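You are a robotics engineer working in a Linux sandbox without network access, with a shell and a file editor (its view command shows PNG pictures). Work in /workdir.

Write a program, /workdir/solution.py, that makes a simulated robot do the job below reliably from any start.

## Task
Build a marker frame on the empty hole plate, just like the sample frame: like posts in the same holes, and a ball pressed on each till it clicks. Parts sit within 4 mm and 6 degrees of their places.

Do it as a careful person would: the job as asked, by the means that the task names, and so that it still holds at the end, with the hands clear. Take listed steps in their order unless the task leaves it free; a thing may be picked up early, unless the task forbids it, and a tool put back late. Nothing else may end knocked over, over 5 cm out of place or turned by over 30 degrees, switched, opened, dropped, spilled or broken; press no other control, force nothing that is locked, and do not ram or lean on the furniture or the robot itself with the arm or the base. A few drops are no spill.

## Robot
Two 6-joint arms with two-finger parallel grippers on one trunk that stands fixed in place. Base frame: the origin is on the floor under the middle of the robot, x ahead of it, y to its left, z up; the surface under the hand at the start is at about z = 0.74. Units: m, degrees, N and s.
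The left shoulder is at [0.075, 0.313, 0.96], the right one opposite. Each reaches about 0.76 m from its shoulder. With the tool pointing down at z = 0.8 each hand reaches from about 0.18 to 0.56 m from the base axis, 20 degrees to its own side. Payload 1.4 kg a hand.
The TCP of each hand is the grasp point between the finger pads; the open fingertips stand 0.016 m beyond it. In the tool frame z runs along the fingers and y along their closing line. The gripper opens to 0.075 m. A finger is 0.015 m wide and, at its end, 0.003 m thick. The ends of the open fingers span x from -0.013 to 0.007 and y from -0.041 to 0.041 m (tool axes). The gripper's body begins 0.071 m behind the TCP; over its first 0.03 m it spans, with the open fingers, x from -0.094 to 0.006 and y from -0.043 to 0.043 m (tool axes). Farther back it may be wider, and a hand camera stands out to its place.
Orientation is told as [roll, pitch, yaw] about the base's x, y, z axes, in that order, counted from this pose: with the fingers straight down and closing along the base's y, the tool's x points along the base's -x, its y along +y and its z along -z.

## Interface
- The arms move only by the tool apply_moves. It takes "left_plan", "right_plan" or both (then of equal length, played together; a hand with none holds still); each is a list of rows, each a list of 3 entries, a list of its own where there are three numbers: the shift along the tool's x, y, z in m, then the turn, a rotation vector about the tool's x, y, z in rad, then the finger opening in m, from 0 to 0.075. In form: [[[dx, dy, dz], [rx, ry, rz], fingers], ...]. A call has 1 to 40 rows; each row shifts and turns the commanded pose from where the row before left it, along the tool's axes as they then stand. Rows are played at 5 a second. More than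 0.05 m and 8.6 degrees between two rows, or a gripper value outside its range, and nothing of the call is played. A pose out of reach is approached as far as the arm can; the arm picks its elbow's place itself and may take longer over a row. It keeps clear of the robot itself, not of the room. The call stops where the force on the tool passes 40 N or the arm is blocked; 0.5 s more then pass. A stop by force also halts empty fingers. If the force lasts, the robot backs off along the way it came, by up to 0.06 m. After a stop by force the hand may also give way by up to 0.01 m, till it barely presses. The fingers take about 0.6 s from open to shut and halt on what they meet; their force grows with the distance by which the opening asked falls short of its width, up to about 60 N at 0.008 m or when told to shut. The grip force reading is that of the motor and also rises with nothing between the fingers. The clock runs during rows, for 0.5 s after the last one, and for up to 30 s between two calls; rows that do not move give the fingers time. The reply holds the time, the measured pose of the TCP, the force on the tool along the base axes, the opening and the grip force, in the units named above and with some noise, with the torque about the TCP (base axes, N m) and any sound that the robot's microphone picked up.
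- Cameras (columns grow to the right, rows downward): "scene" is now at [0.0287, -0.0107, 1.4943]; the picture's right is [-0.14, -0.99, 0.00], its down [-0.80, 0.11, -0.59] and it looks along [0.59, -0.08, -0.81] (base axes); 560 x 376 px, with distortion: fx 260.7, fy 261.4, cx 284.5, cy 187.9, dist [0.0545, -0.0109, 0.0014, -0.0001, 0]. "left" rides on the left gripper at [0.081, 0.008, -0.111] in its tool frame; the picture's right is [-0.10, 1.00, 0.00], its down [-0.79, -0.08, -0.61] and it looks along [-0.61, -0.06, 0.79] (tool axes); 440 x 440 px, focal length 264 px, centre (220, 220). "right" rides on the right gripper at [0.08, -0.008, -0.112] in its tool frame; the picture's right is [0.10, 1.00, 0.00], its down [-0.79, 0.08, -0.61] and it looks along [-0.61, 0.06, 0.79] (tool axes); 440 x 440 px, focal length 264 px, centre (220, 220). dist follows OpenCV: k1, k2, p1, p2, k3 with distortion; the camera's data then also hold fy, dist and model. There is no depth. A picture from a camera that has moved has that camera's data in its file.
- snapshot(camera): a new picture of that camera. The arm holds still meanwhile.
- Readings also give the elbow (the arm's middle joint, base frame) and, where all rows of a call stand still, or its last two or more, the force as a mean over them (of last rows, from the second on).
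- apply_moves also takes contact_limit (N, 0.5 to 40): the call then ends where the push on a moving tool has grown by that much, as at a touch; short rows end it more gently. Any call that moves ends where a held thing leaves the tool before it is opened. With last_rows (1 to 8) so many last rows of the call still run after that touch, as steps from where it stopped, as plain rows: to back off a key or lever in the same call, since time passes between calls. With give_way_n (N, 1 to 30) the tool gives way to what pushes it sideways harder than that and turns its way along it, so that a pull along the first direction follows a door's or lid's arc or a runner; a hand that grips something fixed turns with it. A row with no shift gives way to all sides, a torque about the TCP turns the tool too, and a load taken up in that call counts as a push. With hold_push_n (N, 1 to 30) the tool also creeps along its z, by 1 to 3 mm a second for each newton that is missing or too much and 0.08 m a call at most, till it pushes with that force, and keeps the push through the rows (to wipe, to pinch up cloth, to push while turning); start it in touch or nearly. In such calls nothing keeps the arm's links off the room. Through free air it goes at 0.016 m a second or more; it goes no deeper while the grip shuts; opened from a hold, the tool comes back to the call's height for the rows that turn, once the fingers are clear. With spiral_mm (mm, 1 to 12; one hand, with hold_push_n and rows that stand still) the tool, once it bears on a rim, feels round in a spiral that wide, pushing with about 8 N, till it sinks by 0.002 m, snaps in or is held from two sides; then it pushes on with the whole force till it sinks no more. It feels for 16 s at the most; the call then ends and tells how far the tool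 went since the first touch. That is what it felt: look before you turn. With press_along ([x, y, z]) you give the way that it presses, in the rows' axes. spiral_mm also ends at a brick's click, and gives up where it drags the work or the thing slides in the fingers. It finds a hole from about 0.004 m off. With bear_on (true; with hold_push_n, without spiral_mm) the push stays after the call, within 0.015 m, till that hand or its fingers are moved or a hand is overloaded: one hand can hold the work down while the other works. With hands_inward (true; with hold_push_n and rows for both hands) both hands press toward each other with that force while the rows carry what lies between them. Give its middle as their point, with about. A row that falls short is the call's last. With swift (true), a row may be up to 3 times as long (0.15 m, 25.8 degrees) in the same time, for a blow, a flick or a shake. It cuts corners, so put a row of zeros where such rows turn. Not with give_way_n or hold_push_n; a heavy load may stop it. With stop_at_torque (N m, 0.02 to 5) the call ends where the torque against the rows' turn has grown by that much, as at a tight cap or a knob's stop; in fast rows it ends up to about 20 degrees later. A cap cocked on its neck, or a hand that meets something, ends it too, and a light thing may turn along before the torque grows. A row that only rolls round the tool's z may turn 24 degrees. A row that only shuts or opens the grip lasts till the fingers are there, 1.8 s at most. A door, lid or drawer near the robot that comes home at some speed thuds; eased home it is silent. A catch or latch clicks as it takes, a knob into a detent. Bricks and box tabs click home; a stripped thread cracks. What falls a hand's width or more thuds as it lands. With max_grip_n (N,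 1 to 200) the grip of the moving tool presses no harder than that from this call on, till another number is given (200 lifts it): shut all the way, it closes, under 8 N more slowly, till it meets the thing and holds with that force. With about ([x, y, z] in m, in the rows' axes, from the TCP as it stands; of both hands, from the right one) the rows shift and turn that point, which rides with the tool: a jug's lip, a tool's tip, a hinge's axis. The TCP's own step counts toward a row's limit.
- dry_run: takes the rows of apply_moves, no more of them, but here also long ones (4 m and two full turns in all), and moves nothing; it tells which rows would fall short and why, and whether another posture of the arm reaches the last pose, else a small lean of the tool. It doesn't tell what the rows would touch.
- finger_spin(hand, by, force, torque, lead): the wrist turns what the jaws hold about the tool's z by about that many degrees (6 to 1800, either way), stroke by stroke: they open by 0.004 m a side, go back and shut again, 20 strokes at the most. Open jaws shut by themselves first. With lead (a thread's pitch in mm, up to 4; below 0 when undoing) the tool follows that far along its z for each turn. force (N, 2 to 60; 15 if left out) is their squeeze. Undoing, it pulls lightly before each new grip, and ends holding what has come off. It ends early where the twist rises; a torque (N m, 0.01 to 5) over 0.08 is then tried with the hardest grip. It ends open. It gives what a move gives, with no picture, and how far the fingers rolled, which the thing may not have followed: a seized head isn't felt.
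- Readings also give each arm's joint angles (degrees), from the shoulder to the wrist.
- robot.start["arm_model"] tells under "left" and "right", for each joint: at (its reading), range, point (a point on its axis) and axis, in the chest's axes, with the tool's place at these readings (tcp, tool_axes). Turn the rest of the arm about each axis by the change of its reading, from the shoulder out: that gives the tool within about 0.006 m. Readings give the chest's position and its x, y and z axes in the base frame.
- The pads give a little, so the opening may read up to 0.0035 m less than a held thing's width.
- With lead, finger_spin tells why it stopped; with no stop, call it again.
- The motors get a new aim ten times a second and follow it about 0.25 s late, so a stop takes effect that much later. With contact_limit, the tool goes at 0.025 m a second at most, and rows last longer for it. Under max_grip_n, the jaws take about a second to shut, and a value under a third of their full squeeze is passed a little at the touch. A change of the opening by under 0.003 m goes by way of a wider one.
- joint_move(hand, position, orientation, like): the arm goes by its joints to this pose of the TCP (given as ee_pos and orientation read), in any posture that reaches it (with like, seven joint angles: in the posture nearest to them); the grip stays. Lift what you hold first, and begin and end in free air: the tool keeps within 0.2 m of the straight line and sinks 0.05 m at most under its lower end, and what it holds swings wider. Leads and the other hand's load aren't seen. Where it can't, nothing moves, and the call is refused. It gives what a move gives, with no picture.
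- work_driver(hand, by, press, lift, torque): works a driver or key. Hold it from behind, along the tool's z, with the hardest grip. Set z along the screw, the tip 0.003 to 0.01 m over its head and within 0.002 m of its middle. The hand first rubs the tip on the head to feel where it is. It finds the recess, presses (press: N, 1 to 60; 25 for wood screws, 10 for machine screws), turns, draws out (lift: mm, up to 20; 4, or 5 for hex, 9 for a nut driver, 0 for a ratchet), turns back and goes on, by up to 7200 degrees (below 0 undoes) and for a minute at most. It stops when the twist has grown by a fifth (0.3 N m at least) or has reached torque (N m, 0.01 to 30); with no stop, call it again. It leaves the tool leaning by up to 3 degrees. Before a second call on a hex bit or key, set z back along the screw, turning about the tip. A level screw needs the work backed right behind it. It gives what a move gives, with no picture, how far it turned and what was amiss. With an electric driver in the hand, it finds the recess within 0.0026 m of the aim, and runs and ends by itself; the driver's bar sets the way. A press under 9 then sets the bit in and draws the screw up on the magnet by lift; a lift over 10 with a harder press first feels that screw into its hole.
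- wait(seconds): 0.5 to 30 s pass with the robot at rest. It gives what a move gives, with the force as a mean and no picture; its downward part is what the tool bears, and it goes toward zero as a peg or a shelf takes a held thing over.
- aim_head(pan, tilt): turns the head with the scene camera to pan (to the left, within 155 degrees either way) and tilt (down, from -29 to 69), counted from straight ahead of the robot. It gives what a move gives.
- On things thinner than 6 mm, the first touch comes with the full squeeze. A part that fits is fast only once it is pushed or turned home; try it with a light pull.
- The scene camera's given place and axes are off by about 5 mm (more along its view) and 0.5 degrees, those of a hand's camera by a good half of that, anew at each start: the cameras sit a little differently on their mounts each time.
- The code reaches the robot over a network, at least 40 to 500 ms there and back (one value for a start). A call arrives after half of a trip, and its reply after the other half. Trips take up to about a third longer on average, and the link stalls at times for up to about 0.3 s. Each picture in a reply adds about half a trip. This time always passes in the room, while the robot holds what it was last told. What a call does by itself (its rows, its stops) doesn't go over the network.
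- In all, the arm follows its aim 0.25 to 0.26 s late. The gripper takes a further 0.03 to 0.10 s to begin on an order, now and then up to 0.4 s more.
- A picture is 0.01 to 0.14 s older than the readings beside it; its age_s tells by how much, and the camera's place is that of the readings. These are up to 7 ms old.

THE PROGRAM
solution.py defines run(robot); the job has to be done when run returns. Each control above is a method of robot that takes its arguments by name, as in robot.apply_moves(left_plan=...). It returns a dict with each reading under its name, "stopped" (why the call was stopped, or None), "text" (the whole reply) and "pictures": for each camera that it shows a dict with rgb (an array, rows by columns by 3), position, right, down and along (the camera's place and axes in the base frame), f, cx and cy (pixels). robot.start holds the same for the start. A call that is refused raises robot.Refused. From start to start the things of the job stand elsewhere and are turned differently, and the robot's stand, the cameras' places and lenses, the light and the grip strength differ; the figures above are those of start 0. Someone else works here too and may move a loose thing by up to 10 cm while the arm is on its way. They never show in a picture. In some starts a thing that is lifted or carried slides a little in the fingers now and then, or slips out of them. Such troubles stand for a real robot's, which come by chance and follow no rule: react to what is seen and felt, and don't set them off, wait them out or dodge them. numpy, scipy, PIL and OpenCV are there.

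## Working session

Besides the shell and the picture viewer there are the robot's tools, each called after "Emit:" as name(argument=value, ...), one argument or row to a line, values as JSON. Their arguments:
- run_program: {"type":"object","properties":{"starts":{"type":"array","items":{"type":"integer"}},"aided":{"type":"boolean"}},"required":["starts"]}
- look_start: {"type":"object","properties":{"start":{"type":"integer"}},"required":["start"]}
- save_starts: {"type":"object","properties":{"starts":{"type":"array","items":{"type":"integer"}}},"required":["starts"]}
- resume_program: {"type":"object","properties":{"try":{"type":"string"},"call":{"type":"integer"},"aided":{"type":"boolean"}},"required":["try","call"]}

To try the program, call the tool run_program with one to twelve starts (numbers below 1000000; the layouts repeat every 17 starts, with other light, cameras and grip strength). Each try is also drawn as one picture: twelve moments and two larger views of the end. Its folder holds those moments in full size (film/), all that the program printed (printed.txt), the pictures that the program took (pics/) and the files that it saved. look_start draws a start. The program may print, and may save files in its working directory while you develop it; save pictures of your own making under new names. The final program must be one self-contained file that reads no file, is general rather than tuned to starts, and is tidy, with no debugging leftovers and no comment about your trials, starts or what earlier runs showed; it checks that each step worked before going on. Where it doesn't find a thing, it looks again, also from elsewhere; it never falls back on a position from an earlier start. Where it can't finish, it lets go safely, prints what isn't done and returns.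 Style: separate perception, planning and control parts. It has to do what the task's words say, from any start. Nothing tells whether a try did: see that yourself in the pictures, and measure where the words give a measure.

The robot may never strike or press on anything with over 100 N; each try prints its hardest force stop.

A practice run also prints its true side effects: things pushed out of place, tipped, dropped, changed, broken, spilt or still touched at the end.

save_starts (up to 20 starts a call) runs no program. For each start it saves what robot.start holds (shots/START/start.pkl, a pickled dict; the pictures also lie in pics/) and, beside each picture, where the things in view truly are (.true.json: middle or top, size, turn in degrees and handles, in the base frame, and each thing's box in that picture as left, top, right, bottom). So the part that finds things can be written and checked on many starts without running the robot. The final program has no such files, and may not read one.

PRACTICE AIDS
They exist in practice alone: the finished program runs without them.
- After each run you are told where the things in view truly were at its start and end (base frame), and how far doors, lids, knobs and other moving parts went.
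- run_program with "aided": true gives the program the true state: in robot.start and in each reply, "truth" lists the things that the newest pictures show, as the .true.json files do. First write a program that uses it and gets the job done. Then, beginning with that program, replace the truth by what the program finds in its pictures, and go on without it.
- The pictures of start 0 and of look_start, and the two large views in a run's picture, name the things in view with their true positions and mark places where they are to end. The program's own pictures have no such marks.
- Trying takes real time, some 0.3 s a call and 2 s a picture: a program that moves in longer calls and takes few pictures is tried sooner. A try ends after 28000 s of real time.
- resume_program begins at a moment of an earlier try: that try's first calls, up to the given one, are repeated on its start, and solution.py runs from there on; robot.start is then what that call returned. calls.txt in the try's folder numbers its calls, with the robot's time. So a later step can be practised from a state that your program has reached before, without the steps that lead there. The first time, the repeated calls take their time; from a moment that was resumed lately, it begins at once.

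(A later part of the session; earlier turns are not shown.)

```bash
cd /workdir && sed -n 1050,1560p solution.py
```

```text
        if (covers(plate_middle(plate), PLATE_HALF, post.origin)
                and norm(plate.place(HOLES) - post.origin).min() > 5 * MM):
            return replace(post, origin=view.at_height(post.origin, PLATE_Z + post.kind.below))
    return post


def study_part(view, guess, support, known, plates):
    """Find a part near a guess in a hand camera's picture, and how it stands or lies."""
    kind = guess.kind
    likeness = likeness_without(view, kind, known)
    floor = (lambda _: guess.origin[Z] - BALL.below) if kind is BALL else support
    seed = spot_part(view, kind, guess.middle, 22 * MM, 1.5 * MM, floor, likeness)[0][1].middle
    options = [(0.0, None)]
    for score, part in spot_part(view, kind, seed, 5 * MM, 0.6 * MM, floor, likeness):
        if score > 0.45:
            if kind is BALL:
                unmoved = norm(part.origin - guess.origin) < 13 * MM
                part = settle_ball(view, part, unmoved * guess.votes, support, plates)
            else:
                part = perch(view, part, plates) if part.upright else stud_end_first(view, part)
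            part, agreement = measure_resting(view, part)
            if agreement > 0.35:
                options.append((score + 2 * agreement, part))
    return max(options, key=score_of)[1]


def refit_held(view, guess):
    """The held part as the picture shows it, also if it has slid; None if it is not there."""
    sideways = view.tool.rot[:, Y]
    part, agreement = fit_part(view, guess, Doubt((3 * MM, 1 * MM, 3 * MM), (1 * DEG, 0.5 * DEG)), sideways)
    if agreement < 0.5:
        slide = unit(np.cross(sideways, guess.origin - view.eye))
        starts = [replace(guess, origin=guess.origin + way * slide) for way in spread(9 * MM, 3 * MM)]
        part, agreement = max((fit_part(view, guess, Doubt((6 * MM, 1 * MM, 6 * MM), (4 * DEG, 0.5 * DEG)),
                                        sideways, start) for start in starts), key=lambda fit: fit[1])
    return part if agreement > 0.4 else None


def find_post(view, guess, reach):
    """A post in its hole, which may lean a little; None if it does not show there."""
    post, agreement = fit_part(view, guess, Doubt((reach, reach, 0.05 * MM), (1.5 * DEG, 1.5 * DEG)))
    return post if agreement > 0.25 else None


def colour_cover(view, part):
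    """The share of a post's body or a ball that shows its colour; NaN if it is hidden."""
    ray = unit(part.middle - view.eye)
    sideways = unit(np.cross(part.axis, ray)) * part.kind.radius
    lengthwise = np.cross(ray, sideways) if part.kind is BALL else part.axis * part.kind.body / 2
    pattern = grid_of(np.linspace(-0.7, 0.7, 7), [-0.4, 0, 0.4])
    points = part.middle + pattern @ np.array([lengthwise, sideways])
    shown = view.shows(points)
    if shown.mean() < 0.6:
        return np.nan
    return sample(view.likeness[part.kind.colour], view.project(points[shown])).mean()


def read_pattern(view, plate):
    """The kind of post in each hole of a finished frame."""
    pattern = {}
    for hole in range(len(HOLES)):
        scores = [colour_cover(view, seated(kind, plate, hole))
                  * colour_cover(view, seated(BALL, plate, hole, kind)) for kind in POSTS]
        if np.nan_to_num(scores).max() > 0.12:
            pattern[hole] = POSTS[np.nanargmax(scores)]
    return pattern


def find_loose_parts(view, support, known, plates, clutter):
    """The posts and balls that stand or lie about on the table, other than those known."""
    ground = view.likeness["green"] + view.likeness["beige"]
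    ring = heading(np.arange(16) * 22.5 * DEG) * 24 * MM
    marks = np.array([plate.place(CORNER_MARK) for plate in plates])
    parts = []
    for kind in (*POSTS, BALL):
        for score, part in spot_parts(view, kind, support, known):
            behind = view.at_height(part.middle, TABLE_Z)
            on_plate = any(covers(plate_middle(plate), PLATE_HALF, point)
                           for plate in plates for point in (behind, part.middle))
            if (score > (0.55 if kind is BALL else 0.45)
                    and (on_plate or sample(ground, view.project(part.middle + ring)).mean() > 0.3)
                    and norm(marks - view.at_height(part.middle, PLATE_Z)).min() > 13 * MM
                    and not any(covers(pose, half, behind, 4 * MM) for pose, half in clutter)):
                parts.append(part)
    return parts


def find_fingertip(view, sign):
    """The pixel of one fingertip in front of the plain table, or None."""
    tip = FINGER_TIP * [1, sign, 1] + [0, sign * view.opening / 2, 0]
    expected, root = view.project(view.tool.place(np.array([tip, tip + np.array([-5.5, 3 * sign, -20]) * MM])))
    forth = unit(expected - root)
    aside = forth[::-1] * [-1, 1]
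    along, side = np.arange(-32, 24, 0.25), np.arange(-22, 22, 0.25)
    patch = sample(view.rgb, expected + along[:, None, None] * forth + side[:, None] * aside)[..., 1]
    finger, table = np.percentile(patch, 3), np.median(patch[-40:])
    labels = cv2.connectedComponents((patch < (finger + table) / 2).astype(np.uint8))[1]
    if table < 0.6 or not labels[0].any():
        return None
    rows, columns = np.nonzero(labels == np.bincount(labels[0][labels[0] > 0]).argmax())
    end = rows > rows.max() - 12
    if not 140 < end.sum() < 330 or rows.max() > len(along) - 16:
        return None
    return (expected + forth * (along[0] + 0.25 * (rows[end].mean() + 5))
            + aside * (side[0] + 0.25 * columns[end].mean()))


def camera_shift(view):
    """How far a hand's camera sits from its given place (tool frame), by the fingertips."""
    pixels = [find_fingertip(view, sign) for sign in (-1, 1)]
    if any(pixel is None for pixel in pixels):
        return None
    rays = view.rays(np.array(pixels)) @ view.tool.rot
    span = np.array([0, view.opening + 2 * FINGER_TIP[Y], 0])
    depths = np.linalg.lstsq(np.stack([-rays[0], rays[1]], 1), span, rcond=None)[0]
    tips = rays * depths[:, None]
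    shift = FINGER_TIP * [1, 0, 1] - tips.mean(0) - view.tool.inverse().place(view.eye)
    return shift if norm(tips[1] - tips[0] - span) < 1 * MM and norm(shift) < 14 * MM else None


# =============================================================================
# Perception: the arms' true poses
# =============================================================================

class Calibration:
    """A Kalman filter over both arms' errors and the plate's place, fed by plate sights."""
    SIGHT_NOISE = np.diag(np.repeat([0.6 * MM, 0.12 * DEG], 3) ** 2)

    def __init__(self):
        size = len(ArmModel.SPREAD)
        self.slots = {side: slice(i * size, (i + 1) * size) for i, side in enumerate(SIDES.values())}
        self.reset()

    def reset(self):
        """Forget all that was learnt."""
        self.believe(np.concatenate([ArmModel.typical(side).values for side in self.slots] + [np.zeros(3)]),
                     np.diag(np.concatenate([ArmModel.SPREAD] * 2 + [np.ones(3)]) ** 2))

    def believe(self, state, covariance):
        self.state, self.covariance = state.copy(), covariance.copy()
        self.models = {side: ArmModel(side, state[slot].copy()) for side, slot in self.slots.items()}

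    @staticmethod
    def _plate_of(state):
        return level_pose(state[-3], state[-2], PLATE_Z, state[-1])

    @property
    def plate(self):
        return self._plate_of(self.state)

    def place_plate(self, pose, shift=10 * MM, swing=1.5 * DEG):
        """Start afresh from a rough pose of the plate."""
        self.state[-3:] = pose.pos[X], pose.pos[Y], pose.yaw
        self.covariance[-3:, :] = self.covariance[:, -3:] = 0
        self.covariance[-3:, -3:] = np.diag([shift, shift, swing]) ** 2

    def learn(self, side, q, tool, sight, movable):
        """Take in a sight of the plate, made with joints q while the tool was thought at tool.

        A sight that does not suit what is known means that the plate has moved, if it is
        movable; else it is left out.  Returns whether it was taken in.
        """
        plate_in_tool = tool.inverse() @ sight.pose

        def misfit(state):
            seen = ArmModel(side, state[self.slots[side]]).pose(q) @ plate_in_tool
            plate = self._plate_of(state)
            return np.concatenate([seen.pos - plate.pos, turn_vector(seen.rot @ plate.rot.T)])

        def slopes(state):
            here = misfit(state)
            return here, np.array([misfit(state + step) - here for step in 1e-6 * np.eye(len(state))]).T / 1e-6

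        noise = sight.covariance + self.SIGHT_NOISE
        error, slope = slopes(self.state)
        if error @ np.linalg.solve(slope @ self.covariance @ slope.T + noise, error) > 30:
            if not movable:
                return False
            self.place_plate(self.plate, 100 * MM, 20 * DEG)
        state = self.state
        for _ in range(2):
            gain = self.covariance @ slope.T @ np.linalg.inv(slope @ self.covariance @ slope.T + noise)
            state = self.state - gain @ (error + slope @ (self.state - state))
            error, slope = slopes(state)
        keep = np.eye(len(state)) - gain @ slope
        self.believe(state, keep @ self.covariance @ keep.T + gain @ noise @ gain.T)
        return True


# =============================================================================
# Planning: what is where, and room for the hand
# =============================================================================

@dataclass(frozen=True, eq=False)
class Block:
    """Something in the way: a rounded rectangle, from the floor up to its pose."""
    pose: Pose
    half: np.ndarray
    radius: float = 0.0
    room: float = 10 * MM    # how far the hand would like to keep from it

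    @classmethod
    def around(cls, part):
        radius = part.kind.radius
        low, high = part.at(radius - part.kind.below), part.at(part.kind.above - radius)
        middle, run = (low + high) / 2, high - low
        pose = level_pose(*middle[:2], max(low[Z], high[Z]) + radius, np.arctan2(run[Y], run[X]))
        return cls(pose, np.array([norm(run[:2]) / 2, 0]), radius, 18 * MM)

    def gaps(self, points):
        local = (points - self.pose.pos) @ self.pose.rot
        x, y = np.abs(local[..., X]) - self.half[X], np.abs(local[..., Y]) - self.half[Y]
        beside = np.hypot(np.maximum(x, 0), np.maximum(y, 0)) - self.radius
        above = local[..., Z]
        return np.where(np.minimum(beside, above) > 0, np.hypot(beside, above), np.maximum(beside, above))


TABLE = Block(level_pose(0.57, 0, TABLE_Z, 0), np.array([0.5, 0.7]))
ROBOT_BODY = Block(level_pose(-0.03, 0, 0.89, 0), np.array([0.2, 0.5]), room=28 * MM)

# Points on the motor that stands out from the wrist and does not roll with the tool.
WRIST_MOTOR = np.array([[x, 35 * np.sin(angle), 35 * np.cos(angle)] for x in (-102, -82, -60)
                        for angle in spread(120 * DEG, 30 * DEG)]) * MM


def least_gaps(blocks, poses, points):
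    """For each pose and block, how near these points of the tool come to it."""
    placed = poses.place_all(points)
    reach = norm(points).max() + 0.05
    gaps = [block.gaps(placed).min(-1) if block.gaps(poses.pos).min() < reach
            else np.full(poses.pos.shape[:-1], 0.05) for block in blocks]
    return np.stack(gaps, -1)


@lru_cache
def hand_points(opening):
    """Points on the skin of the fingers, the gripper's body and its camera."""
    half = []
    for z in np.array([16, 8, 1, -6, -16, -26, -37, -48, -60]) * MM:
        far, thickness = np.interp(z, FINGER_Z, FINGER_FAR_X), np.interp(z, FINGER_Z, FINGER_THICKNESS)
        xs = np.linspace(far, FINGER_NEAR_X, 2 + int((FINGER_NEAR_X - far) / (14 * MM)))
        half.append(grid_of(xs, opening / 2 + np.array([0, thickness]), [z]))
    half.append(grid_of([-98 * MM, -86 * MM], opening / 2 + np.array([0, 14, 28]) * MM, [-55 * MM]))
    half.append(grid_of(np.linspace(-97, 9, 7), [9, 28, 47], [-70]) * MM)
    half.append(grid_of([-97, 9], [9, 28, 47], [-90, -110]) * MM)
    half.append(grid_of([25, 45], [8], [-122]) * MM)
    half += [grid_of([x], [9, 26], [z]) * MM for x, z in ((66, -117), (79, -107), (93, -98), (108, -118), (85, -139))]
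    half = np.vstack(half)
    return np.vstack([half, half * [1, -1, 1]])


def hand_gaps(blocks, model, q, points):
    """For each posture and block, how near these points of the tool, or the wrist's motor, come to it."""
    poses = model.pose(q)
    unrolled = Pose(poses.rot @ turn_about(Z, model.side * q[:, 5]), poses.place(-WRIST_TO_TCP))
    return np.minimum(least_gaps(blocks, poses, points), least_gaps(blocks, unrolled, WRIST_MOTOR))


def part_points(part):
    """Points on the skin of a part."""
    first, second = across(part.axis)
    ring = np.array([first, second, -first, -second]) * part.kind.radius
    heights = np.linspace(-part.kind.below, part.kind.body, 5)
    return (part.origin + heights[:, None, None] * part.axis + ring).reshape(-1, 3)


@dataclass(frozen=True)
class Slot:
    """One part of the frame: a post in a hole, or the ball on that post."""
    kind: Kind
    hole: int
    post: Kind

    def __str__(self):
        return f"{self.kind.name} at {HOLE_NAMES[self.hole]}"

    def on(self, plate):
        return seated(self.kind, plate, self.hole, self.post)

    @property
    def base(self):
        return Slot(self.post, self.hole, self.post)


@dataclass(frozen=True)
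class Layout:
    """Where everything on the table is."""
    table: Block
    plate: Pose
    sample: Pose
    slots: tuple
    filled: frozenset = frozenset()
    loose: tuple = ()
    holders: tuple = ()
    clutter: tuple = ()

    @property
    def plates(self):
        return self.plate, self.sample

    @property
    def missing(self):
        return [slot for slot in self.slots if slot not in self.filled]

    def mounted(self, but=None):
        return ([slot.on(self.sample) for slot in self.slots]
                + [slot.on(self.plate) for slot in self.filled if slot != but])

    def slabs(self):
        return ([Block(plate_middle(plate), PLATE_HALF) for plate in self.plates]
                + [Block(holder, HOLDER_HALF) for holder in self.holders])

    def walls(self):
        """Behind and beside the table there may be walls."""
        ways = np.array([[1, 0], [0, 1], [0, -1]]) * (self.table.half + 1)
        return [Block(self.table.pose.shifted([*way, 1]), np.ones(2), room=20 * MM) for way in ways]

    def blocks(self, but=None):
        """Everything that is in the way, but for one loose part or filled slot."""
        parts = [part for part in self.loose if part is not but] + self.mounted(but)
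        return [TABLE, ROBOT_BODY, *self.walls(), *self.slabs(), *(Block(*patch) for patch in self.clutter),
                *map(Block.around, parts)]

    def on_table(self, part):
        return covers(self.table.pose, self.table.half, part.middle, -25 * MM)

    def support(self, point):
        """The height of what a part at this place rests on."""
        return max([TABLE_Z] + [slab.pose.pos[Z] for slab in self.slabs() if covers(slab.pose, slab.half, point)])


# =============================================================================
# Planning: grips and stances
# =============================================================================

SPINS = np.arange(0, 360, 6) * DEG
LEANS = np.arange(-39, 52, 3) * DEG
SQUARE = np.array([0, 180]) * DEG
CAMERA_IN_TOOL = np.array([81, 0, -111]) * MM
LOOK_LIFT = 75 * MM
IMPOSSIBLE = 1000.0


@dataclass(frozen=True, eq=False)
class Stance:
    """A pose of the tool at a part, and that part in the tool frame."""
    cost: float
    tool: Pose
    grip: Part


def cost_of(option):
    return option.cost


def pick_opening(grip):
    return 2 * (grip.kind.radius + abs(grip.origin[Y])) + 20 * MM


def tilt_of(grip):
    """How far the tool leans when the gripped part is upright."""
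    return np.arctan2(-grip.axis[X], -grip.axis[Z])


@lru_cache
def upright_grips(kind):
    """An upright part in the tool frame, for each lean of the tool."""
    pad = np.array([-1, 0, 4] if kind is BALL else [2, 0, 10]) * MM
    tilts = np.r_[-10:35:5, 33:54:3, 53:63:2] * DEG
    usual = max(kind.body / 2 + 1 * MM, kind.body - 16 * MM)
    heights = np.where(tilts < 52 * DEG, usual, kind.body - 7 * MM) * (kind is not BALL)
    return [Part(kind, pad - axis * height, axis) for axis, height in zip(UP @ tool_rotation(tilts, 0.0), heights)]


def hanging(grip):
    """A gripped post after it has slid down till the fingertips are on its stud."""
    slide = grip.kind.body + 3 * MM - dot(FINGER_TIP - grip.origin, grip.axis)
    return replace(grip, origin=grip.at(-slide)) if slide > 7 * MM else grip


def stance_costs(model, poses, grip, blocks):
    """For tool poses with this grip: how much the hand lacks ease, room and sight of the part."""
    q = model.joints(poses)
    possible = in_range(q) & in_range(model.joints(poses.shifted(LOOK_LIFT * UP)), 3 * DEG)
    possible &= poses.rot[:, Z, Z] < -0.4
    costs = np.full(len(q), IMPOSSIBLE)
    if not possible.any():
        return costs
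    poses, q = poses[possible], q[possible]
    gaps = hand_gaps(blocks, model, q, hand_points(round(pick_opening(grip), 3)))
    wanted = np.array([block.room for block in blocks])
    crowding = np.sum((np.maximum(wanted - gaps, 0) / (5 * MM)) ** 2, -1)
    crowding += 16 * ramp(gaps[:, [block is not TABLE for block in blocks]].min(-1), 6 * MM, 1 * MM)
    crowding[np.any(gaps < wanted / 7, -1)] = IMPOSSIBLE
    sight_lines = np.linspace([grip.tip, grip.origin], [CAMERA_IN_TOOL] * 2, 14)[2:].reshape(-1, 3)
    parts = [block for block in blocks if block.radius] or [ROBOT_BODY]
    hidden = 5 * ramp(least_gaps(parts, poses, sight_lines).min(-1), 9 * MM, 2 * MM)
    strain = ((q[:, 5] / (80 * DEG)) ** 2 + ((q[:, 4] - np.pi / 2) / (45 * DEG)) ** 2
              + 2 * ramp(q[:, 2], 65 * DEG, 34 * DEG) + 2 * ramp(range_left(q), 8 * DEG, 0)
              + 30 * poses.rot[:, Z, Y] ** 2)
    costs[possible] = np.minimum(crowding + hidden + strain, IMPOSSIBLE)
    return costs


def upright_stance(model, grip, part, blocks):
    """The best of the tool poses that put the gripped part where an upright part is."""
    rot = tool_rotation(tilt_of(grip), 0.0)
    rot = turn_about(Z, SPINS) @ turn_between(rot @ grip.axis, UP) @ rot
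    poses = Pose(rot, part.origin - rot @ grip.origin)
    costs = stance_costs(model, poses, grip, blocks)
    return Stance(costs.min(), poses[costs.argmin()], grip)


def lying_stances(model, part, blocks, skews, aside=0.0):
    """Ways to grip a lying part, with the tool's yaw off the part's heading by one of the skews.

    A ball's middle then sits so far aside from the tool's middle plane.
    """
    lean, skew = grid_of(LEANS, skews).T
    rot = tool_rotation(lean, np.arctan2(part.axis[Y], part.axis[X]) + skew)
    if part.kind is BALL:
        pad, spot = np.array([1.5 * MM, aside, 8.5 * MM]), part.origin
    else:
        pad, spot = np.array([3.5, 0, 13]) * MM, part.at(part.kind.body - 6 * MM)
    poses = Pose(rot, spot - rot @ pad)
    costs = stance_costs(model, poses, Part(part.kind, pad), blocks) + (10 if aside else 25) * np.sin(skew) ** 2
    sight_line = np.linspace(pad, CAMERA_IN_TOOL, 30)[:8]
    costs += 15 * ramp(least_gaps(blocks, poses, sight_line).min(-1), 0.9 * part.kind.radius, 0)
    costs += 9 * ramp(lean, 39 * DEG, 51 * DEG) ** 2    # the camera comes near the table
    return [Stance(costs[index], poses[index], part.moved(poses[index].inverse()))
            for index in np.flatnonzero(costs < IMPOSSIBLE)]


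def ways_to_take(model, part, blocks):
    """The stances from which a part can be gripped.  A lying ball may also be taken askew or endwise."""
    if part.upright:
        return [upright_stance(model, grip, part, blocks) for grip in upright_grips(part.kind)]
    if part.kind is not BALL:
        return lying_stances(model, part, blocks, SQUARE)
    stances = lying_stances(model, part, blocks, np.add.outer(SQUARE, spread(56 * DEG, 8 * DEG)).ravel())
    for sign in (-1, 1):
        stances += lying_stances(model, part, blocks, sign * 90 * DEG + spread(16 * DEG, 4 * DEG), -sign * 4 * MM)
    return stances


def shifted_to(stance, part):
    """A stance's tool pose, following the part to where it has been found since; a square grip stays square."""
    tool, planned = stance.tool, stance.grip.moved(stance.tool)
    swing = np.arctan2(np.cross(planned.axis, part.axis)[Z], dot(planned.axis[:2], part.axis[:2]))
    if not part.upright and abs(swing) < 15 * DEG and abs(stance.grip.axis[Y]) < 0.2:
        tool = tool.turned(turn_about(Z, swing), planned.middle)
    return tool.shifted(part.middle - planned.middle)


def nearest_pose(grip, part, tool):
    """The tool pose that puts the gripped part where part is, turning least from tool."""
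    rot = turn_between(tool.rot @ grip.axis, part.axis) @ tool.rot
    return Pose(rot, part.origin - rot @ grip.origin)


# =============================================================================
# Planning: paths
# =============================================================================

ROW_STEP, ROW_TURN = 22 * MM, 5 * DEG
TRAVEL_ROOM = 24 * MM
ARCHES = np.array([0, 5, 10, 15]) * DEG


def straight(start, end, step=ROW_STEP):
    """Poses on the straight way from start to end, without start."""
    swing = turn_vector(end.rot @ start.rot.T)
    count = int(np.ceil(max(norm(end.pos - start.pos) / step, norm(swing) / ROW_TURN, 1)))
    shares = np.linspace(0, 1, count + 1)[1:, None]
    return Pose(turn(shares * swing) @ start.rot, start.pos + shares * (end.pos - start.pos))


def sweep(model, start, end, arch):
    """Joint angles from one pose to another, slowing toward the end; midway the shoulder lifts by arch."""
    first, last = model.joints(start), model.joints(end)
    rows = max(norm(end.pos - start.pos) / ROW_STEP, np.abs(last - first).max() / ROW_TURN) + 2 * arch / ROW_TURN
    shares = 1 - (1 - np.linspace(0, 1, int(1.15 * rows) + 3)[1:, None]) ** 1.5
    return first + shares * (last - first) - arch * np.sin(np.pi * shares) * (JOINTS == SHOULDER_JOINT)


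def route(model, start, end, blocks, points):
    """Joint angles that rise, cross and sink from start to end, as low as leaves room."""
    best = (np.inf, None)
    slack = max(6 * DEG, 1 * DEG - range_left(model.joints(start)))
    for arch, level in grid_of(ARCHES, np.arange(min(start.pos[Z], end.pos[Z]), 1.0, 10 * MM)):
        first, last = (pose.shifted(max(level - pose.pos[Z], 0) * UP) for pose in (start, end))
        if not in_range(model.joints(first), slack) or not in_range(model.joints(last), slack):
            continue
        crossing = sweep(model, first, last, arch)
        path = [model.joints(straight(start, first))] if level > start.pos[Z] else []
        path += [crossing] + ([model.joints(straight(last, end, 15 * MM))] if level > end.pos[Z] else [])
        path = np.vstack(path)
        if not in_range(path, slack).all():
            continue
        halfway = (crossing + np.vstack([model.joints(first), crossing[:-1]])) / 2
        gaps = hand_gaps(blocks, model, np.vstack([crossing, halfway]), points)
        lack = np.sum(np.maximum(TRAVEL_ROOM - gaps, 0) ** 2)
        if lack < best[0]:
            best = (lack, path)
        if lack == 0:
            break
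    return best[1]


def park_pose(side):
    """Where a hand hides nothing from the head camera."""
```

```bash
cd /workdir && sed -n 1560,2080p solution.py
```

```text
    """Where a hand hides nothing from the head camera."""
    return Pose(tool_rotation(0.0, 10 * DEG * side), np.array([0.27, 0.395 * side, 0.96]))


def search_poses(side):
    """Poses from which a hand's camera sweeps its half of the table."""
    return [Pose(tool_rotation(tilt * DEG, side * yaw * DEG), np.array([x, side * y, 0.95]))
            for x, y, tilt, yaw in ((0.28, 0.36, -10, 5), (0.3, 0.24, -10, -35), (0.33, 0.08, 0, -40),
                                    (0.46, 0.12, 10, -25), (0.46, 0.3, 10, 0))]


def viewing_postures(model, plate, blocks, count):
    """Joint angles, as unlike each other as may be, from which the camera sees the plate well."""
    tilt, swing, distance, aside = grid_of(np.array([0, 15, 30, 40]) * DEG, spread(50 * DEG, 25 * DEG),
                                           [0.24, 0.29, 0.34, 0.4, 0.46], spread(20 * DEG, 20 * DEG)).T
    yaw = bearing(model.side, plate.pos) + swing
    slant = np.minimum(tilt + 18 * DEG, np.maximum(45 * DEG, tilt + 15 * DEG))
    eye = plate.pos + distance[:, None] * (np.cos(slant)[:, None] * UP
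                                           - np.sin(slant)[:, None] * heading(yaw + aside))
    rot = tool_rotation(tilt, yaw)
    poses = Pose(rot, eye - rot @ CAMERA_IN_TOOL)
    q = model.joints(poses)
    usable = in_range(q) & (poses.pos[:, X] > 0.25)
    usable &= hand_gaps(blocks, model, np.nan_to_num(q), hand_points(FULL_OPENING)).min(-1) > 27 * MM
    q, blur = q[usable], (distance / np.cos(slant))[usable]
    if not len(q):
        return q
    q = q[blur <= max(0.49, np.sort(blur)[:3 * count].max())]
    traits = q * [3, 1.5, 1, 1.5, 1.5, 1]
    chosen = [norm(traits - traits.mean(0)).argmin()]
    while len(chosen) < min(count, len(q)):
        chosen.append(norm(traits[:, None] - traits[chosen]).min(1).argmax())
    return q[chosen[:1] + sorted(chosen[1:], key=lambda index: q[index, 5])]


# =============================================================================
# Planning: which part goes next, and where
# =============================================================================

RELAY_COST = 14.0
RING_DOUBT = 45.0    # what looks like a ball on the plate is mostly a white ring
EASY_REACH = 0.69
LONGEST_PULL = 42 * MM
HEMMED_IN = 48 * MM


@dataclass(frozen=True, eq=False)
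class Move:
    """A part, the arm that takes it and how, and the slot that it is meant for.

    A move that is not direct only puts the part down where it can be gripped better.
    """
    cost: float
    side: int
    part: Part
    stance: Stance
    slot: Slot
    direct: bool


@dataclass(frozen=True, eq=False)
class Trouble:
    """A place where a step has failed, and with which arm and grip."""
    place: np.ndarray
    side: int
    grip: Part


def wariness(troubles, side, grip, part):
    """The cost of trying again what has failed; another grip or arm costs less."""
    return sum(9 + (trouble.side == side) * (3 + 6 * (angle_between(trouble.grip.axis, grip.axis) < 11 * DEG))
               for trouble in troubles if norm(trouble.place - part.origin) < 15 * MM)


def can_stand_up(grip):
    """Whether the hand keeps clear of the table when it holds the lying part upright."""
    return -40 * DEG < tilt_of(grip) < 52 * DEG and abs(grip.axis[Y]) < 0.2


def table_grips(kind):
    """The grips for which there is room when the part stands on the table."""
    return [grip for grip in upright_grips(kind)
            if np.min((hand_points(pick_opening(grip)) - grip.tip) @ grip.axis) > TABLE.room / 7]


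def overturn_cost(tilt):
    """The more a ball lies on its head, the harder it is to stand up."""
    return (np.maximum(tilt - LYING_BALL_TILT, 0) / (8 * DEG)) ** 2


def relay_cost(grip, part):
    """The cost of putting a part down and taking it anew; twice if it cannot be stood up at once."""
    if part.upright or can_stand_up(grip):
        return RELAY_COST + (tilt_of(grip) / (45 * DEG)) ** 2
    return 2 * RELAY_COST + overturn_cost(angle_between(tool_rotation(LEANS[2:-2], 0.0) @ grip.axis, UP).min())


def mount_stance(model, grip, slot, layout):
    """Mounting is surest with the camera looking down on the plate at a slant."""
    stance = upright_stance(model, grip, slot.on(layout.plate), layout.blocks(slot.base))
    tilt = tilt_of(grip) / DEG
    return replace(stance, cost=stance.cost + ((tilt - 12) / 18) ** 2 + 2 * max(tilt - 48, 0))


def choose_move(models, layout, parts, slots, troubles):
    """The next move of these loose parts toward these slots, or None if none of them can be gripped.

    Parts are shared out among the slots first.  Then goes the part that is easy
    to take and whose slot would be hardest to reach once the others are filled.
    """
    @lru_cache(maxsize=None)
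    def picks(part):
        """The best ways to take a part, as (cost, cost of a relay, side, stance)."""
        doubt = RING_DOUBT * (part.kind is BALL and covers(plate_middle(layout.plate), PLATE_HALF, part.origin))
        ways = [(stance.cost + doubt + wariness(troubles, side, stance.grip, part),
                 relay_cost(stance.grip, part), side, stance)
                for side, model in models.items() for stance in ways_to_take(model, part, layout.blocks(part))]
        return sorted(ways, key=lambda way: way[0] + way[1])[:60]

    @lru_cache(maxsize=None)
    def mounting(side, grip, slot):
        return (mount_stance(models[side], grip, slot, layout).cost
                + wariness(troubles, side, grip, slot.on(layout.plate)))

    def best_move(part, slot):
        easiest = min(mounting(side, grip, slot) for side in models for grip in table_grips(slot.kind))
        moves = [Move(IMPOSSIBLE, 0, part, None, slot, False)]
        for cost, relay, side, stance in picks(part):
            moves.append(Move(cost + relay + easiest, side, part, stance, slot, False))
            if cost < IMPOSSIBLE and (part.upright or part.kind is not BALL):
                moves.append(Move(cost + mounting(side, stance.grip, slot), side, part, stance, slot, True))
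        return min(moves, key=cost_of)

    chosen = []
    for kind in (*POSTS, BALL):
        table = [[best_move(part, slot) for slot in slots if slot.kind is kind]
                 for part in parts if part.kind is kind]
        if table:
            pairs = zip(*linear_sum_assignment([[move.cost for move in row] for row in table]))
            chosen += [table[row][column] for row, column in pairs]

    def urgency(move):
        if not move.direct:
            return 10 * (not move.part.upright) - 0.3 * move.cost
        crowded = replace(layout, filled=layout.filled | set(slots) - {move.slot})
        now, later = (mount_stance(models[move.side], move.stance.grip, move.slot, state).cost
                      for state in (layout, crowded))
        return min(later - now, 30) - 0.3 * (move.cost - now)

    return max((move for move in chosen if move.cost < IMPOSSIBLE), key=urgency, default=None)


def choose_clearing(models, layout, troubles):
    """A move that takes a ball away from where a post that is still missing would hem it in, or None."""
    posts = [slot.on(layout.plate) for slot in layout.missing if slot.kind is not BALL]
    balls = [part for part in layout.loose if part.kind is BALL and layout.support(part.origin) == TABLE_Z
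             and any(norm((post.origin - part.origin)[:2]) < HEMMED_IN for post in posts)]
    move = choose_move(models, layout, balls, [slot for slot in layout.missing if slot.kind is BALL], troubles)
    return None if move is None else replace(move, direct=False)


def free_places(layout, count):
    """Well spaced places on the table with much room, in easy reach of both arms."""
    places = grid_of(np.arange(0.3, 0.63, 0.02), spread(0.4, 0.02), [TABLE_Z])
    room = np.min([block.gaps(places) for block in layout.blocks() if block is not TABLE], axis=0)
    merit = (np.minimum(room, 70 * MM) - (room < 30 * MM) - 0.1 * norm(places - [0.42, 0, TABLE_Z])
             - 15 * MM * ramp(places[:, X], 0.35, 0.3))
    chosen = []
    for place in places[np.argsort(-merit)]:
        if len(chosen) < count and all(norm(place - other) > 70 * MM for other in chosen):
            chosen.append(place)
    return chosen


def standing_spots(models, side, held, layout, slot):
    """Ways to stand the held part on the table; the costs include taking it on to the slot."""
    blocks = layout.blocks()
    mounts = sorted(((mount_stance(model, grip, slot, layout).cost, model, grip)
                     for model in models.values() for grip in table_grips(held.kind)), key=score_of)[:8]
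    for place in free_places(layout, 14):
        part = Part(held.kind, place + held.kind.below * UP)
        stance = upright_stance(models[side], held, part, blocks)
        if stance.cost < IMPOSSIBLE:
            later = min(cost + upright_stance(model, grip, part, blocks).cost for cost, model, grip in mounts)
            yield replace(stance, cost=stance.cost + later - mounts[0][0])


def lying_spots(models, side, held, layout):
    """Ways to lay the held part on the table; the costs include standing it up afterwards."""
    blocks, kind = layout.blocks(), held.kind
    tilts = angle_between(tool_rotation(LEANS, 0.0) @ held.axis, UP)
    if kind is BALL:
        unfit = overturn_cost(tilts) + IMPOSSIBLE * (tilts < 60 * DEG)
    else:
        unfit = ((tilts - 90 * DEG) / (2 * DEG)) ** 2
    for place in free_places(layout, 8):
        for yaw in np.arange(0, 360, 20) * DEG:
            rot = tool_rotation(LEANS, yaw)
            poses = Pose(rot, place + kind.radius * UP - rot @ held.middle)
            costs = stance_costs(models[side], poses, held, blocks)
            best = np.argmin(costs + unfit)
            if costs[best] + unfit[best] < IMPOSSIBLE:
                part = held.moved(poses[best])
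                later = min((stance.cost + relay_cost(stance.grip, part) for model in models.values()
                             for stance in lying_stances(model, part, blocks, SQUARE)), default=IMPOSSIBLE)
                yield Stance(costs[best] + unfit[best] + later, poses[best], held)


def choose_spot(models, side, held, layout, slot):
    """The stance that puts the held part down so that it is easiest to go on from there, or None."""
    spots = list(standing_spots(models, side, held, layout, slot))
    if all(spot.cost > RELAY_COST for spot in spots):
        spots += lying_spots(models, side, held, layout)
    return min(spots, key=cost_of, default=None)


def choose_pull(layout):
    """A short free shift of the plate, if that is needed to bring all holes within reach."""
    def distances(shift):
        places = layout.plate.place(HOLES[[slot.hole for slot in layout.missing]]) + shift
        return np.array([norm((places - shoulder_of(side))[:, :2]) for side in SIDES.values()])

    if distances(0.0).min(0).max() < EASY_REACH:
        return None
    corners = grid_of(np.linspace(-1, 1, 21), np.linspace(-1, 1, 15), [0]) * [*PLATE_HALF, 0] - 15 * MM * UP
    footprint = plate_middle(layout.plate).place(corners)
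    others = replace(layout, plate=layout.sample, filled=frozenset()).blocks()[1:]
    shifts = [length * heading(angle) for length in np.linspace(0.6, 1, 3) * LONGEST_PULL
              for angle in np.arange(120, 241, 15) * DEG]
    free = [shift for shift in shifts if min(block.gaps(footprint + shift).min() for block in others) > 6 * MM]
    return min(free, key=lambda shift: distances(shift).mean(0).max(), default=None)


def pulls_straight(layout, slot, shift):
    """Whether a pull at this slot's post shifts the plate without turning it much."""
    return norm(np.cross(slot.on(layout.plate).origin - plate_middle(layout.plate).pos, unit(shift))) < 40 * MM


# =============================================================================
# Control
# =============================================================================

class Setback(Exception):
    """A step did not work; the job has to look again and go on from there."""


STIFFNESS = np.array([80.0, 80.0, 80.0, 10.0, 10.0, 10.0])
PAD_GIVE = 1.7 * MM


class Arm:
    """One arm with its gripper and camera.  Poses given to it are true ones.

    Its joints are soft and stick.  Long moves therefore lead each joint by its
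    friction, and fine ones are made of short pulses; both learn as they go.
    """

    def __init__(self, robot, name, calibration):
        self.robot, self.name, self.side = robot, name, SIDES[name]
        self.calibration = calibration
        self.friction = np.ones(6)
        self.stiction = np.array([[0, 0.15, 0, 0.35, 0.3, 0],          # going back
                                  [0, 0.4, 0, 0.35, 0.3, 0]]) * DEG      # going forth
        self.opening, self.clicked = FULL_OPENING, False
        self.held = self.errand = None    # the part in the fingers (tool frame), and its slot
        self._read(robot.start)
        self.aim, self.aim_known = forward(self.q, self.side), False
        self.picture = robot.start["pictures"][name]
        self.table = table_colour(self.picture["rgb"])
        self.given_camera = self.camera = forward(self.q, self.side).inverse() @ camera_pose(self.picture)

    @property
    def model(self):
        return self.calibration.models[self.side]

    @property
    def pose(self):
        return self.model.pose(self.q)

    def _read(self, reply):
        rot = Rotation.from_euler("xyz", reply[self.name + "_orientation"], degrees=True).as_matrix()
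        pose = Pose(rot @ TOOL_DOWN, np.array(reply[self.name + "_ee_pos"]))
        angles = np.delete(reply[self.name + "_joint angles"], 2) * DEG
        self.q = blend(angles, 0.04 * DEG, pose, 0.04 * DEG, self.side)
        self.width = reply[self.name + "_opening"]
        self.clicked |= "snap" in (reply.get("heard") or "")
        self.reply = reply
        if self.held is not None and self.holds_stud(self.held):
            self.held = hanging(self.held)

    def look(self):
        """Take a picture; again if its camera data show that the arm has crept since it was read."""
        for _ in range(3):
            self.picture = self.robot.snapshot(camera=self.name)["pictures"][self.name]
            expected = forward(self.q, self.side) @ self.given_camera
            if norm(turn_vector(camera_pose(self.picture).rot @ expected.rot.T)) < 0.27 * DEG:
                break
            self._read(self.robot.wait(seconds=0.5))
        return self.view()

    def view(self):
        """The last picture, placed by what is now known of the arm."""
        return View(self.picture, self.pose @ self.camera, self.table, self.pose, self.width)

    def holds_stud(self, part):
        """A post that slides down through the fingers may be caught by its stud."""
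        return part.kind is not BALL and abs(self.width + PAD_GIVE - 2 * STUD_RADIUS) < 1.8 * MM

    def holds(self, part):
        """Whether the fingers are as far apart as a part of the tool frame asks."""
        endwise = abs(part.axis[Y]) > 0.6
        spare = self.width + PAD_GIVE - 2 * part.kind.radius
        return -2.5 * MM < spare < (11 if endwise else 2.5) * MM or self.holds_stud(part)

    def anchor(self):
        """Make the commanded pose known again by commanding one outright."""
        pose = forward(self.lead(self.q), self.side)
        angles = Rotation.from_matrix(pose.rot @ TOOL_DOWN).as_euler("xyz", degrees=True)
        try:
            self._read(self.robot.joint_move(hand=self.name, position=pose.pos.tolist(),
                                             orientation=angles.tolist(),
                                             like=self.reply[self.name + "_joint angles"]))
        except self.robot.Refused as refusal:
            print(f"the {self.name} arm goes on from its last aim: {refusal}")
        else:
            self.aim, self.aim_known = pose, True

    def play(self, aims, opening=None):
        """Command these joint angles, one row each.  Returns whether all were played."""
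        if not self.aim_known:
            self.anchor()
        self.opening = self.opening if opening is None else opening
        rows, poses, last = [], [], self.aim
        for aim in np.clip(aims, JOINT_RANGE[0] - 7 * DEG, JOINT_RANGE[1] + 5 * DEG):
            goal = forward(aim, self.side)
            size = max(norm(goal.pos - last.pos) / (49 * MM), norm(turn_vector(last.rot.T @ goal.rot)) / (8.5 * DEG))
            for left in range(int(size) + 1, 0, -1):
                shift = np.round((goal.pos - last.pos) @ last.rot / left, 4)
                swing = np.round(turn_vector(last.rot.T @ goal.rot) / left, 4)
                last = last @ Pose(turn(swing), shift)
                rows.append([shift.tolist(), swing.tolist(), float(self.opening)])
                poses.append(last)
        for first in range(0, len(rows), 40):
            self._read(self.robot.apply_moves(**{self.name + "_plan": rows[first:first + 40]}))
            self.aim = poses[:first + 40][-1]
            if self.reply["stopped"] or "out of reach" in self.reply["text"]:
                self.aim, self.aim_known = forward(self.q, self.side), False
                return False
        return True

    def lead(self, q, way=0):
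        """The aims with which joints at q go back (-1), rest (0) or go forth (1)."""
        back, forth = sliding_lag(q)
        return q + (forth - back) / 2 + way * self.friction * (forth + back) / 2

    def follow(self, path, opening=None, learn=True):
        """Move through these joint angles."""
        steps = np.diff(np.vstack([self.q, path]), axis=0)
        way = np.clip(steps / (0.08 * DEG), -1, 1)
        aims = self.lead(path, way)
        if not self.play(np.vstack([aims, aims[-1], aims[-1], self.lead(path[-1])]), opening):
            raise Setback(f"the {self.name} arm was stopped: {self.reply['stopped'] or 'out of reach'}")
        if learn and np.any(np.abs(path[-1] - self.q) > np.array([1, 1, 1.5, 2, 2, 2]) * DEG):
            self.aim_known = False
        elif learn and len(path) > 3:
            sure = np.abs(way[-3:].mean(0)) > 0.99
            self.friction += 0.2 * sure * np.clip((path[-1] - self.q) / (aims[-1] - path[-1] + 1e-9), -0.4, 0.4)

    def go_straight(self, pose, opening=None, step=12 * MM, learn=True):
        path = self.model.joints(straight(self.pose, pose, step))
        if not in_range(path, 6 * DEG).all():
            raise Setback(f"the {self.name} arm does not reach")
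        self.follow(path, opening, learn)

    def rise(self, height, step=12 * MM):
        """Go straight up, as far as the arm reaches."""
        path = self.model.joints(straight(self.pose, self.pose.shifted(height * UP), step))
        path = path[np.logical_and.accumulate(in_range(path, 8 * DEG))]
        if len(path):
            self.follow(path, learn=False)

    def travel(self, pose, blocks, opening=None):
        points = hand_points(self.opening if self.held is None else 2 * self.held.kind.radius)
        if self.held is not None:
            points = np.vstack([points, part_points(self.held)])
        path = route(self.model, self.pose, pose, blocks, points)
        if path is None:
            raise Setback(f"the {self.name} arm finds no way")
        self.follow(path, opening)

    def nudge(self, change, pulse, shares, learn=True):
        """Shift some joints a little, by a pulse past their friction; each share of it lasts one row."""
        start, way = self.q, np.sign(change)
        going = (way > 0).astype(int), JOINTS
        pushes = [self.lead(start, way) + way * (self.stiction[going] + share * pulse) for share in shares]
        self.play([self.lead(start), *pushes, self.lead(start + change)])
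        if learn and np.any((way == 0) & (np.abs(self.q - start) > np.array([1, 1, 1.5, 3, 3, 3]) * 0.3 * DEG)):
            self.aim_known = False
        elif learn:
            short = pulse * (1 - (self.q - start) / (change + 1e-9))
            self.stiction[going] += np.clip(0.5 * short, -0.3 * DEG, 0.3 * DEG)
            self.stiction = np.clip(self.stiction, -0.6 * DEG, 1.2 * DEG)

    def course(self, point, place):
        """What takes a point of the tool to a place, by shoulder and wrist alone.

        Returns the joints' changes and the way that the point goes with each.
        """
        slopes = jacobian(self.q, self.side, point)[:3]
        used = [SHOULDER_JOINT, WRIST_PITCH, WRIST_YAW]
        change = np.zeros(6)
        change[used] = np.linalg.solve(slopes[:, used], place - self.pose.place(point))
        return change, change * norm(slopes.T)

    def dip(self, point, way, to_touch=False):
        """Swing the arm from the shoulder, so that a point of the tool goes this far down; gently if to a touch."""
        lever = norm(jacobian(self.q, self.side, point)[:3, SHOULDER_JOINT])
        change = (JOINTS == SHOULDER_JOINT) * way / lever
        shares = (0.2, 0.4, 0.6, 0.8, 1, 1) if to_touch else (1, 1, 1)
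        self.nudge(change, np.abs(change) / 0.9, shares, learn=not to_touch)

    def steer(self, point, place, heights, tolerance, may_land=False):
        """Bring a point of the tool to where a dip, between the two heights long, ends at place.

        Returns whether it was there already, or as near as it will get, or has landed where it may.
        """
        futile = 0
        for attempt in range(4):
            change, ways = self.course(point, place)
            height = ways[SHOULDER_JOINT]
            astray = (np.abs(ways) > tolerance) & (JOINTS != SHOULDER_JOINT)
            if may_land and height < 0:
                return True
            if not heights[0] < height < heights[1] + 8 * MM * astray.any():
                way = height - np.mean(heights)
                self.dip(point, way)
                sunk = height - self.course(point, place)[1][SHOULDER_JOINT]
                futile = futile + 1 if sunk < way / 4 and way > 0 else 0
                if futile == 2 and height > heights[1] + 3 * MM:
                    raise Setback(f"something is in the way of the {self.name} hand")
                if futile == 2:
                    return True
            elif astray.any():
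                change = np.clip(change, -2 * DEG, 2 * DEG) * astray
                self.nudge(change, 2.3 * DEG * np.abs(change / DEG) ** 0.75, [1])
            else:
                return attempt == 0
        return False

    def rest(self, opening=None):
        """Stay where the arm is, without pushing."""
        self.play([self.lead(self.q)] * 2, opening)

    def push(self, point, force):
        """Bear for a moment with this force at a point of the tool."""
        give = jacobian(self.q, self.side, point)[:3].T @ force / STIFFNESS
        aim = self.lead(self.q, np.clip(give / (0.3 * DEG), -1, 1) * (STIFFNESS > 20)) + give
        self.play([self.q + 0.6 * (aim - self.q), aim, aim, aim])

    def drag(self, shift):
        """Pull what the fingers hold along the table, making up for the joints' give."""
        most = np.array([5, 3, 3, 14, 10, 5]) * DEG
        end = self.pose.shifted(shift - 1 * MM * UP)
        aim = self.lead(self.q)
        for goal in [*self.model.joints(straight(self.pose, end, 4 * MM)), self.model.joints(end)]:
            aim = goal + np.clip(aim - self.q, -most, most) - 0.3 * (goal - self.q)
            self.play([aim, aim])
        self.rest()


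# =============================================================================
# The job: keeping track of the table
# =============================================================================

HEAD_AIMS = ((0, 55), (15, 60), (-15, 60), (0, 45))


def same_place(first, second, shift, swing):
    return (norm(first.pos - second.pos) < shift
            and norm(turn_vector(first.rot @ second.rot.T)) < swing)


def same_part(first, second, shift):
    return first.kind is second.kind and norm((first.middle - second.middle)[:2]) < shift


class Scout:
    """Looks with the head and the hands, and keeps the layout up to date."""

    def __init__(self, robot):
        self.robot = robot
        self.calibration = Calibration()
        self.arms = {side: Arm(robot, name, self.calibration) for name, side in SIDES.items()}
        self.head_shift = np.zeros(3)
        self.layout, self.prepared = None, False
        self.studied = []    # loose parts as a hand's camera has seen them
        self.ghosts = []     # what the head takes for parts, though a hand's camera saw none

    def update(self, **changes):
        self.layout = replace(self.layout, **changes)

    def park(self, arm):
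        arm.travel(park_pose(arm.side), [TABLE, ROBOT_BODY] if self.layout is None else self.layout.blocks())
        arm.anchor()

    def head_view(self):
        picture = self.robot.snapshot(camera="scene")["pictures"]["scene"]
        return View(picture, camera_pose(picture).shifted(self.head_shift), table_colour(picture["rgb"]))

    def read_task(self):
        """Find the empty plate and the sample, and read the sample until two looks agree."""
        earlier = []
        for pan, tilt in HEAD_AIMS:
            self.robot.aim_head(pan=pan, tilt=tilt)
            for _ in range(2):
                view = self.head_view()
                plates = sorted(((plate, read_pattern(view, plate)) for plate in find_plates(view)),
                                key=lambda found: len(found[1]))
                if len(plates) < 2 or not plates[1][1]:
                    continue
                (plate, _), (model, pattern) = plates
```

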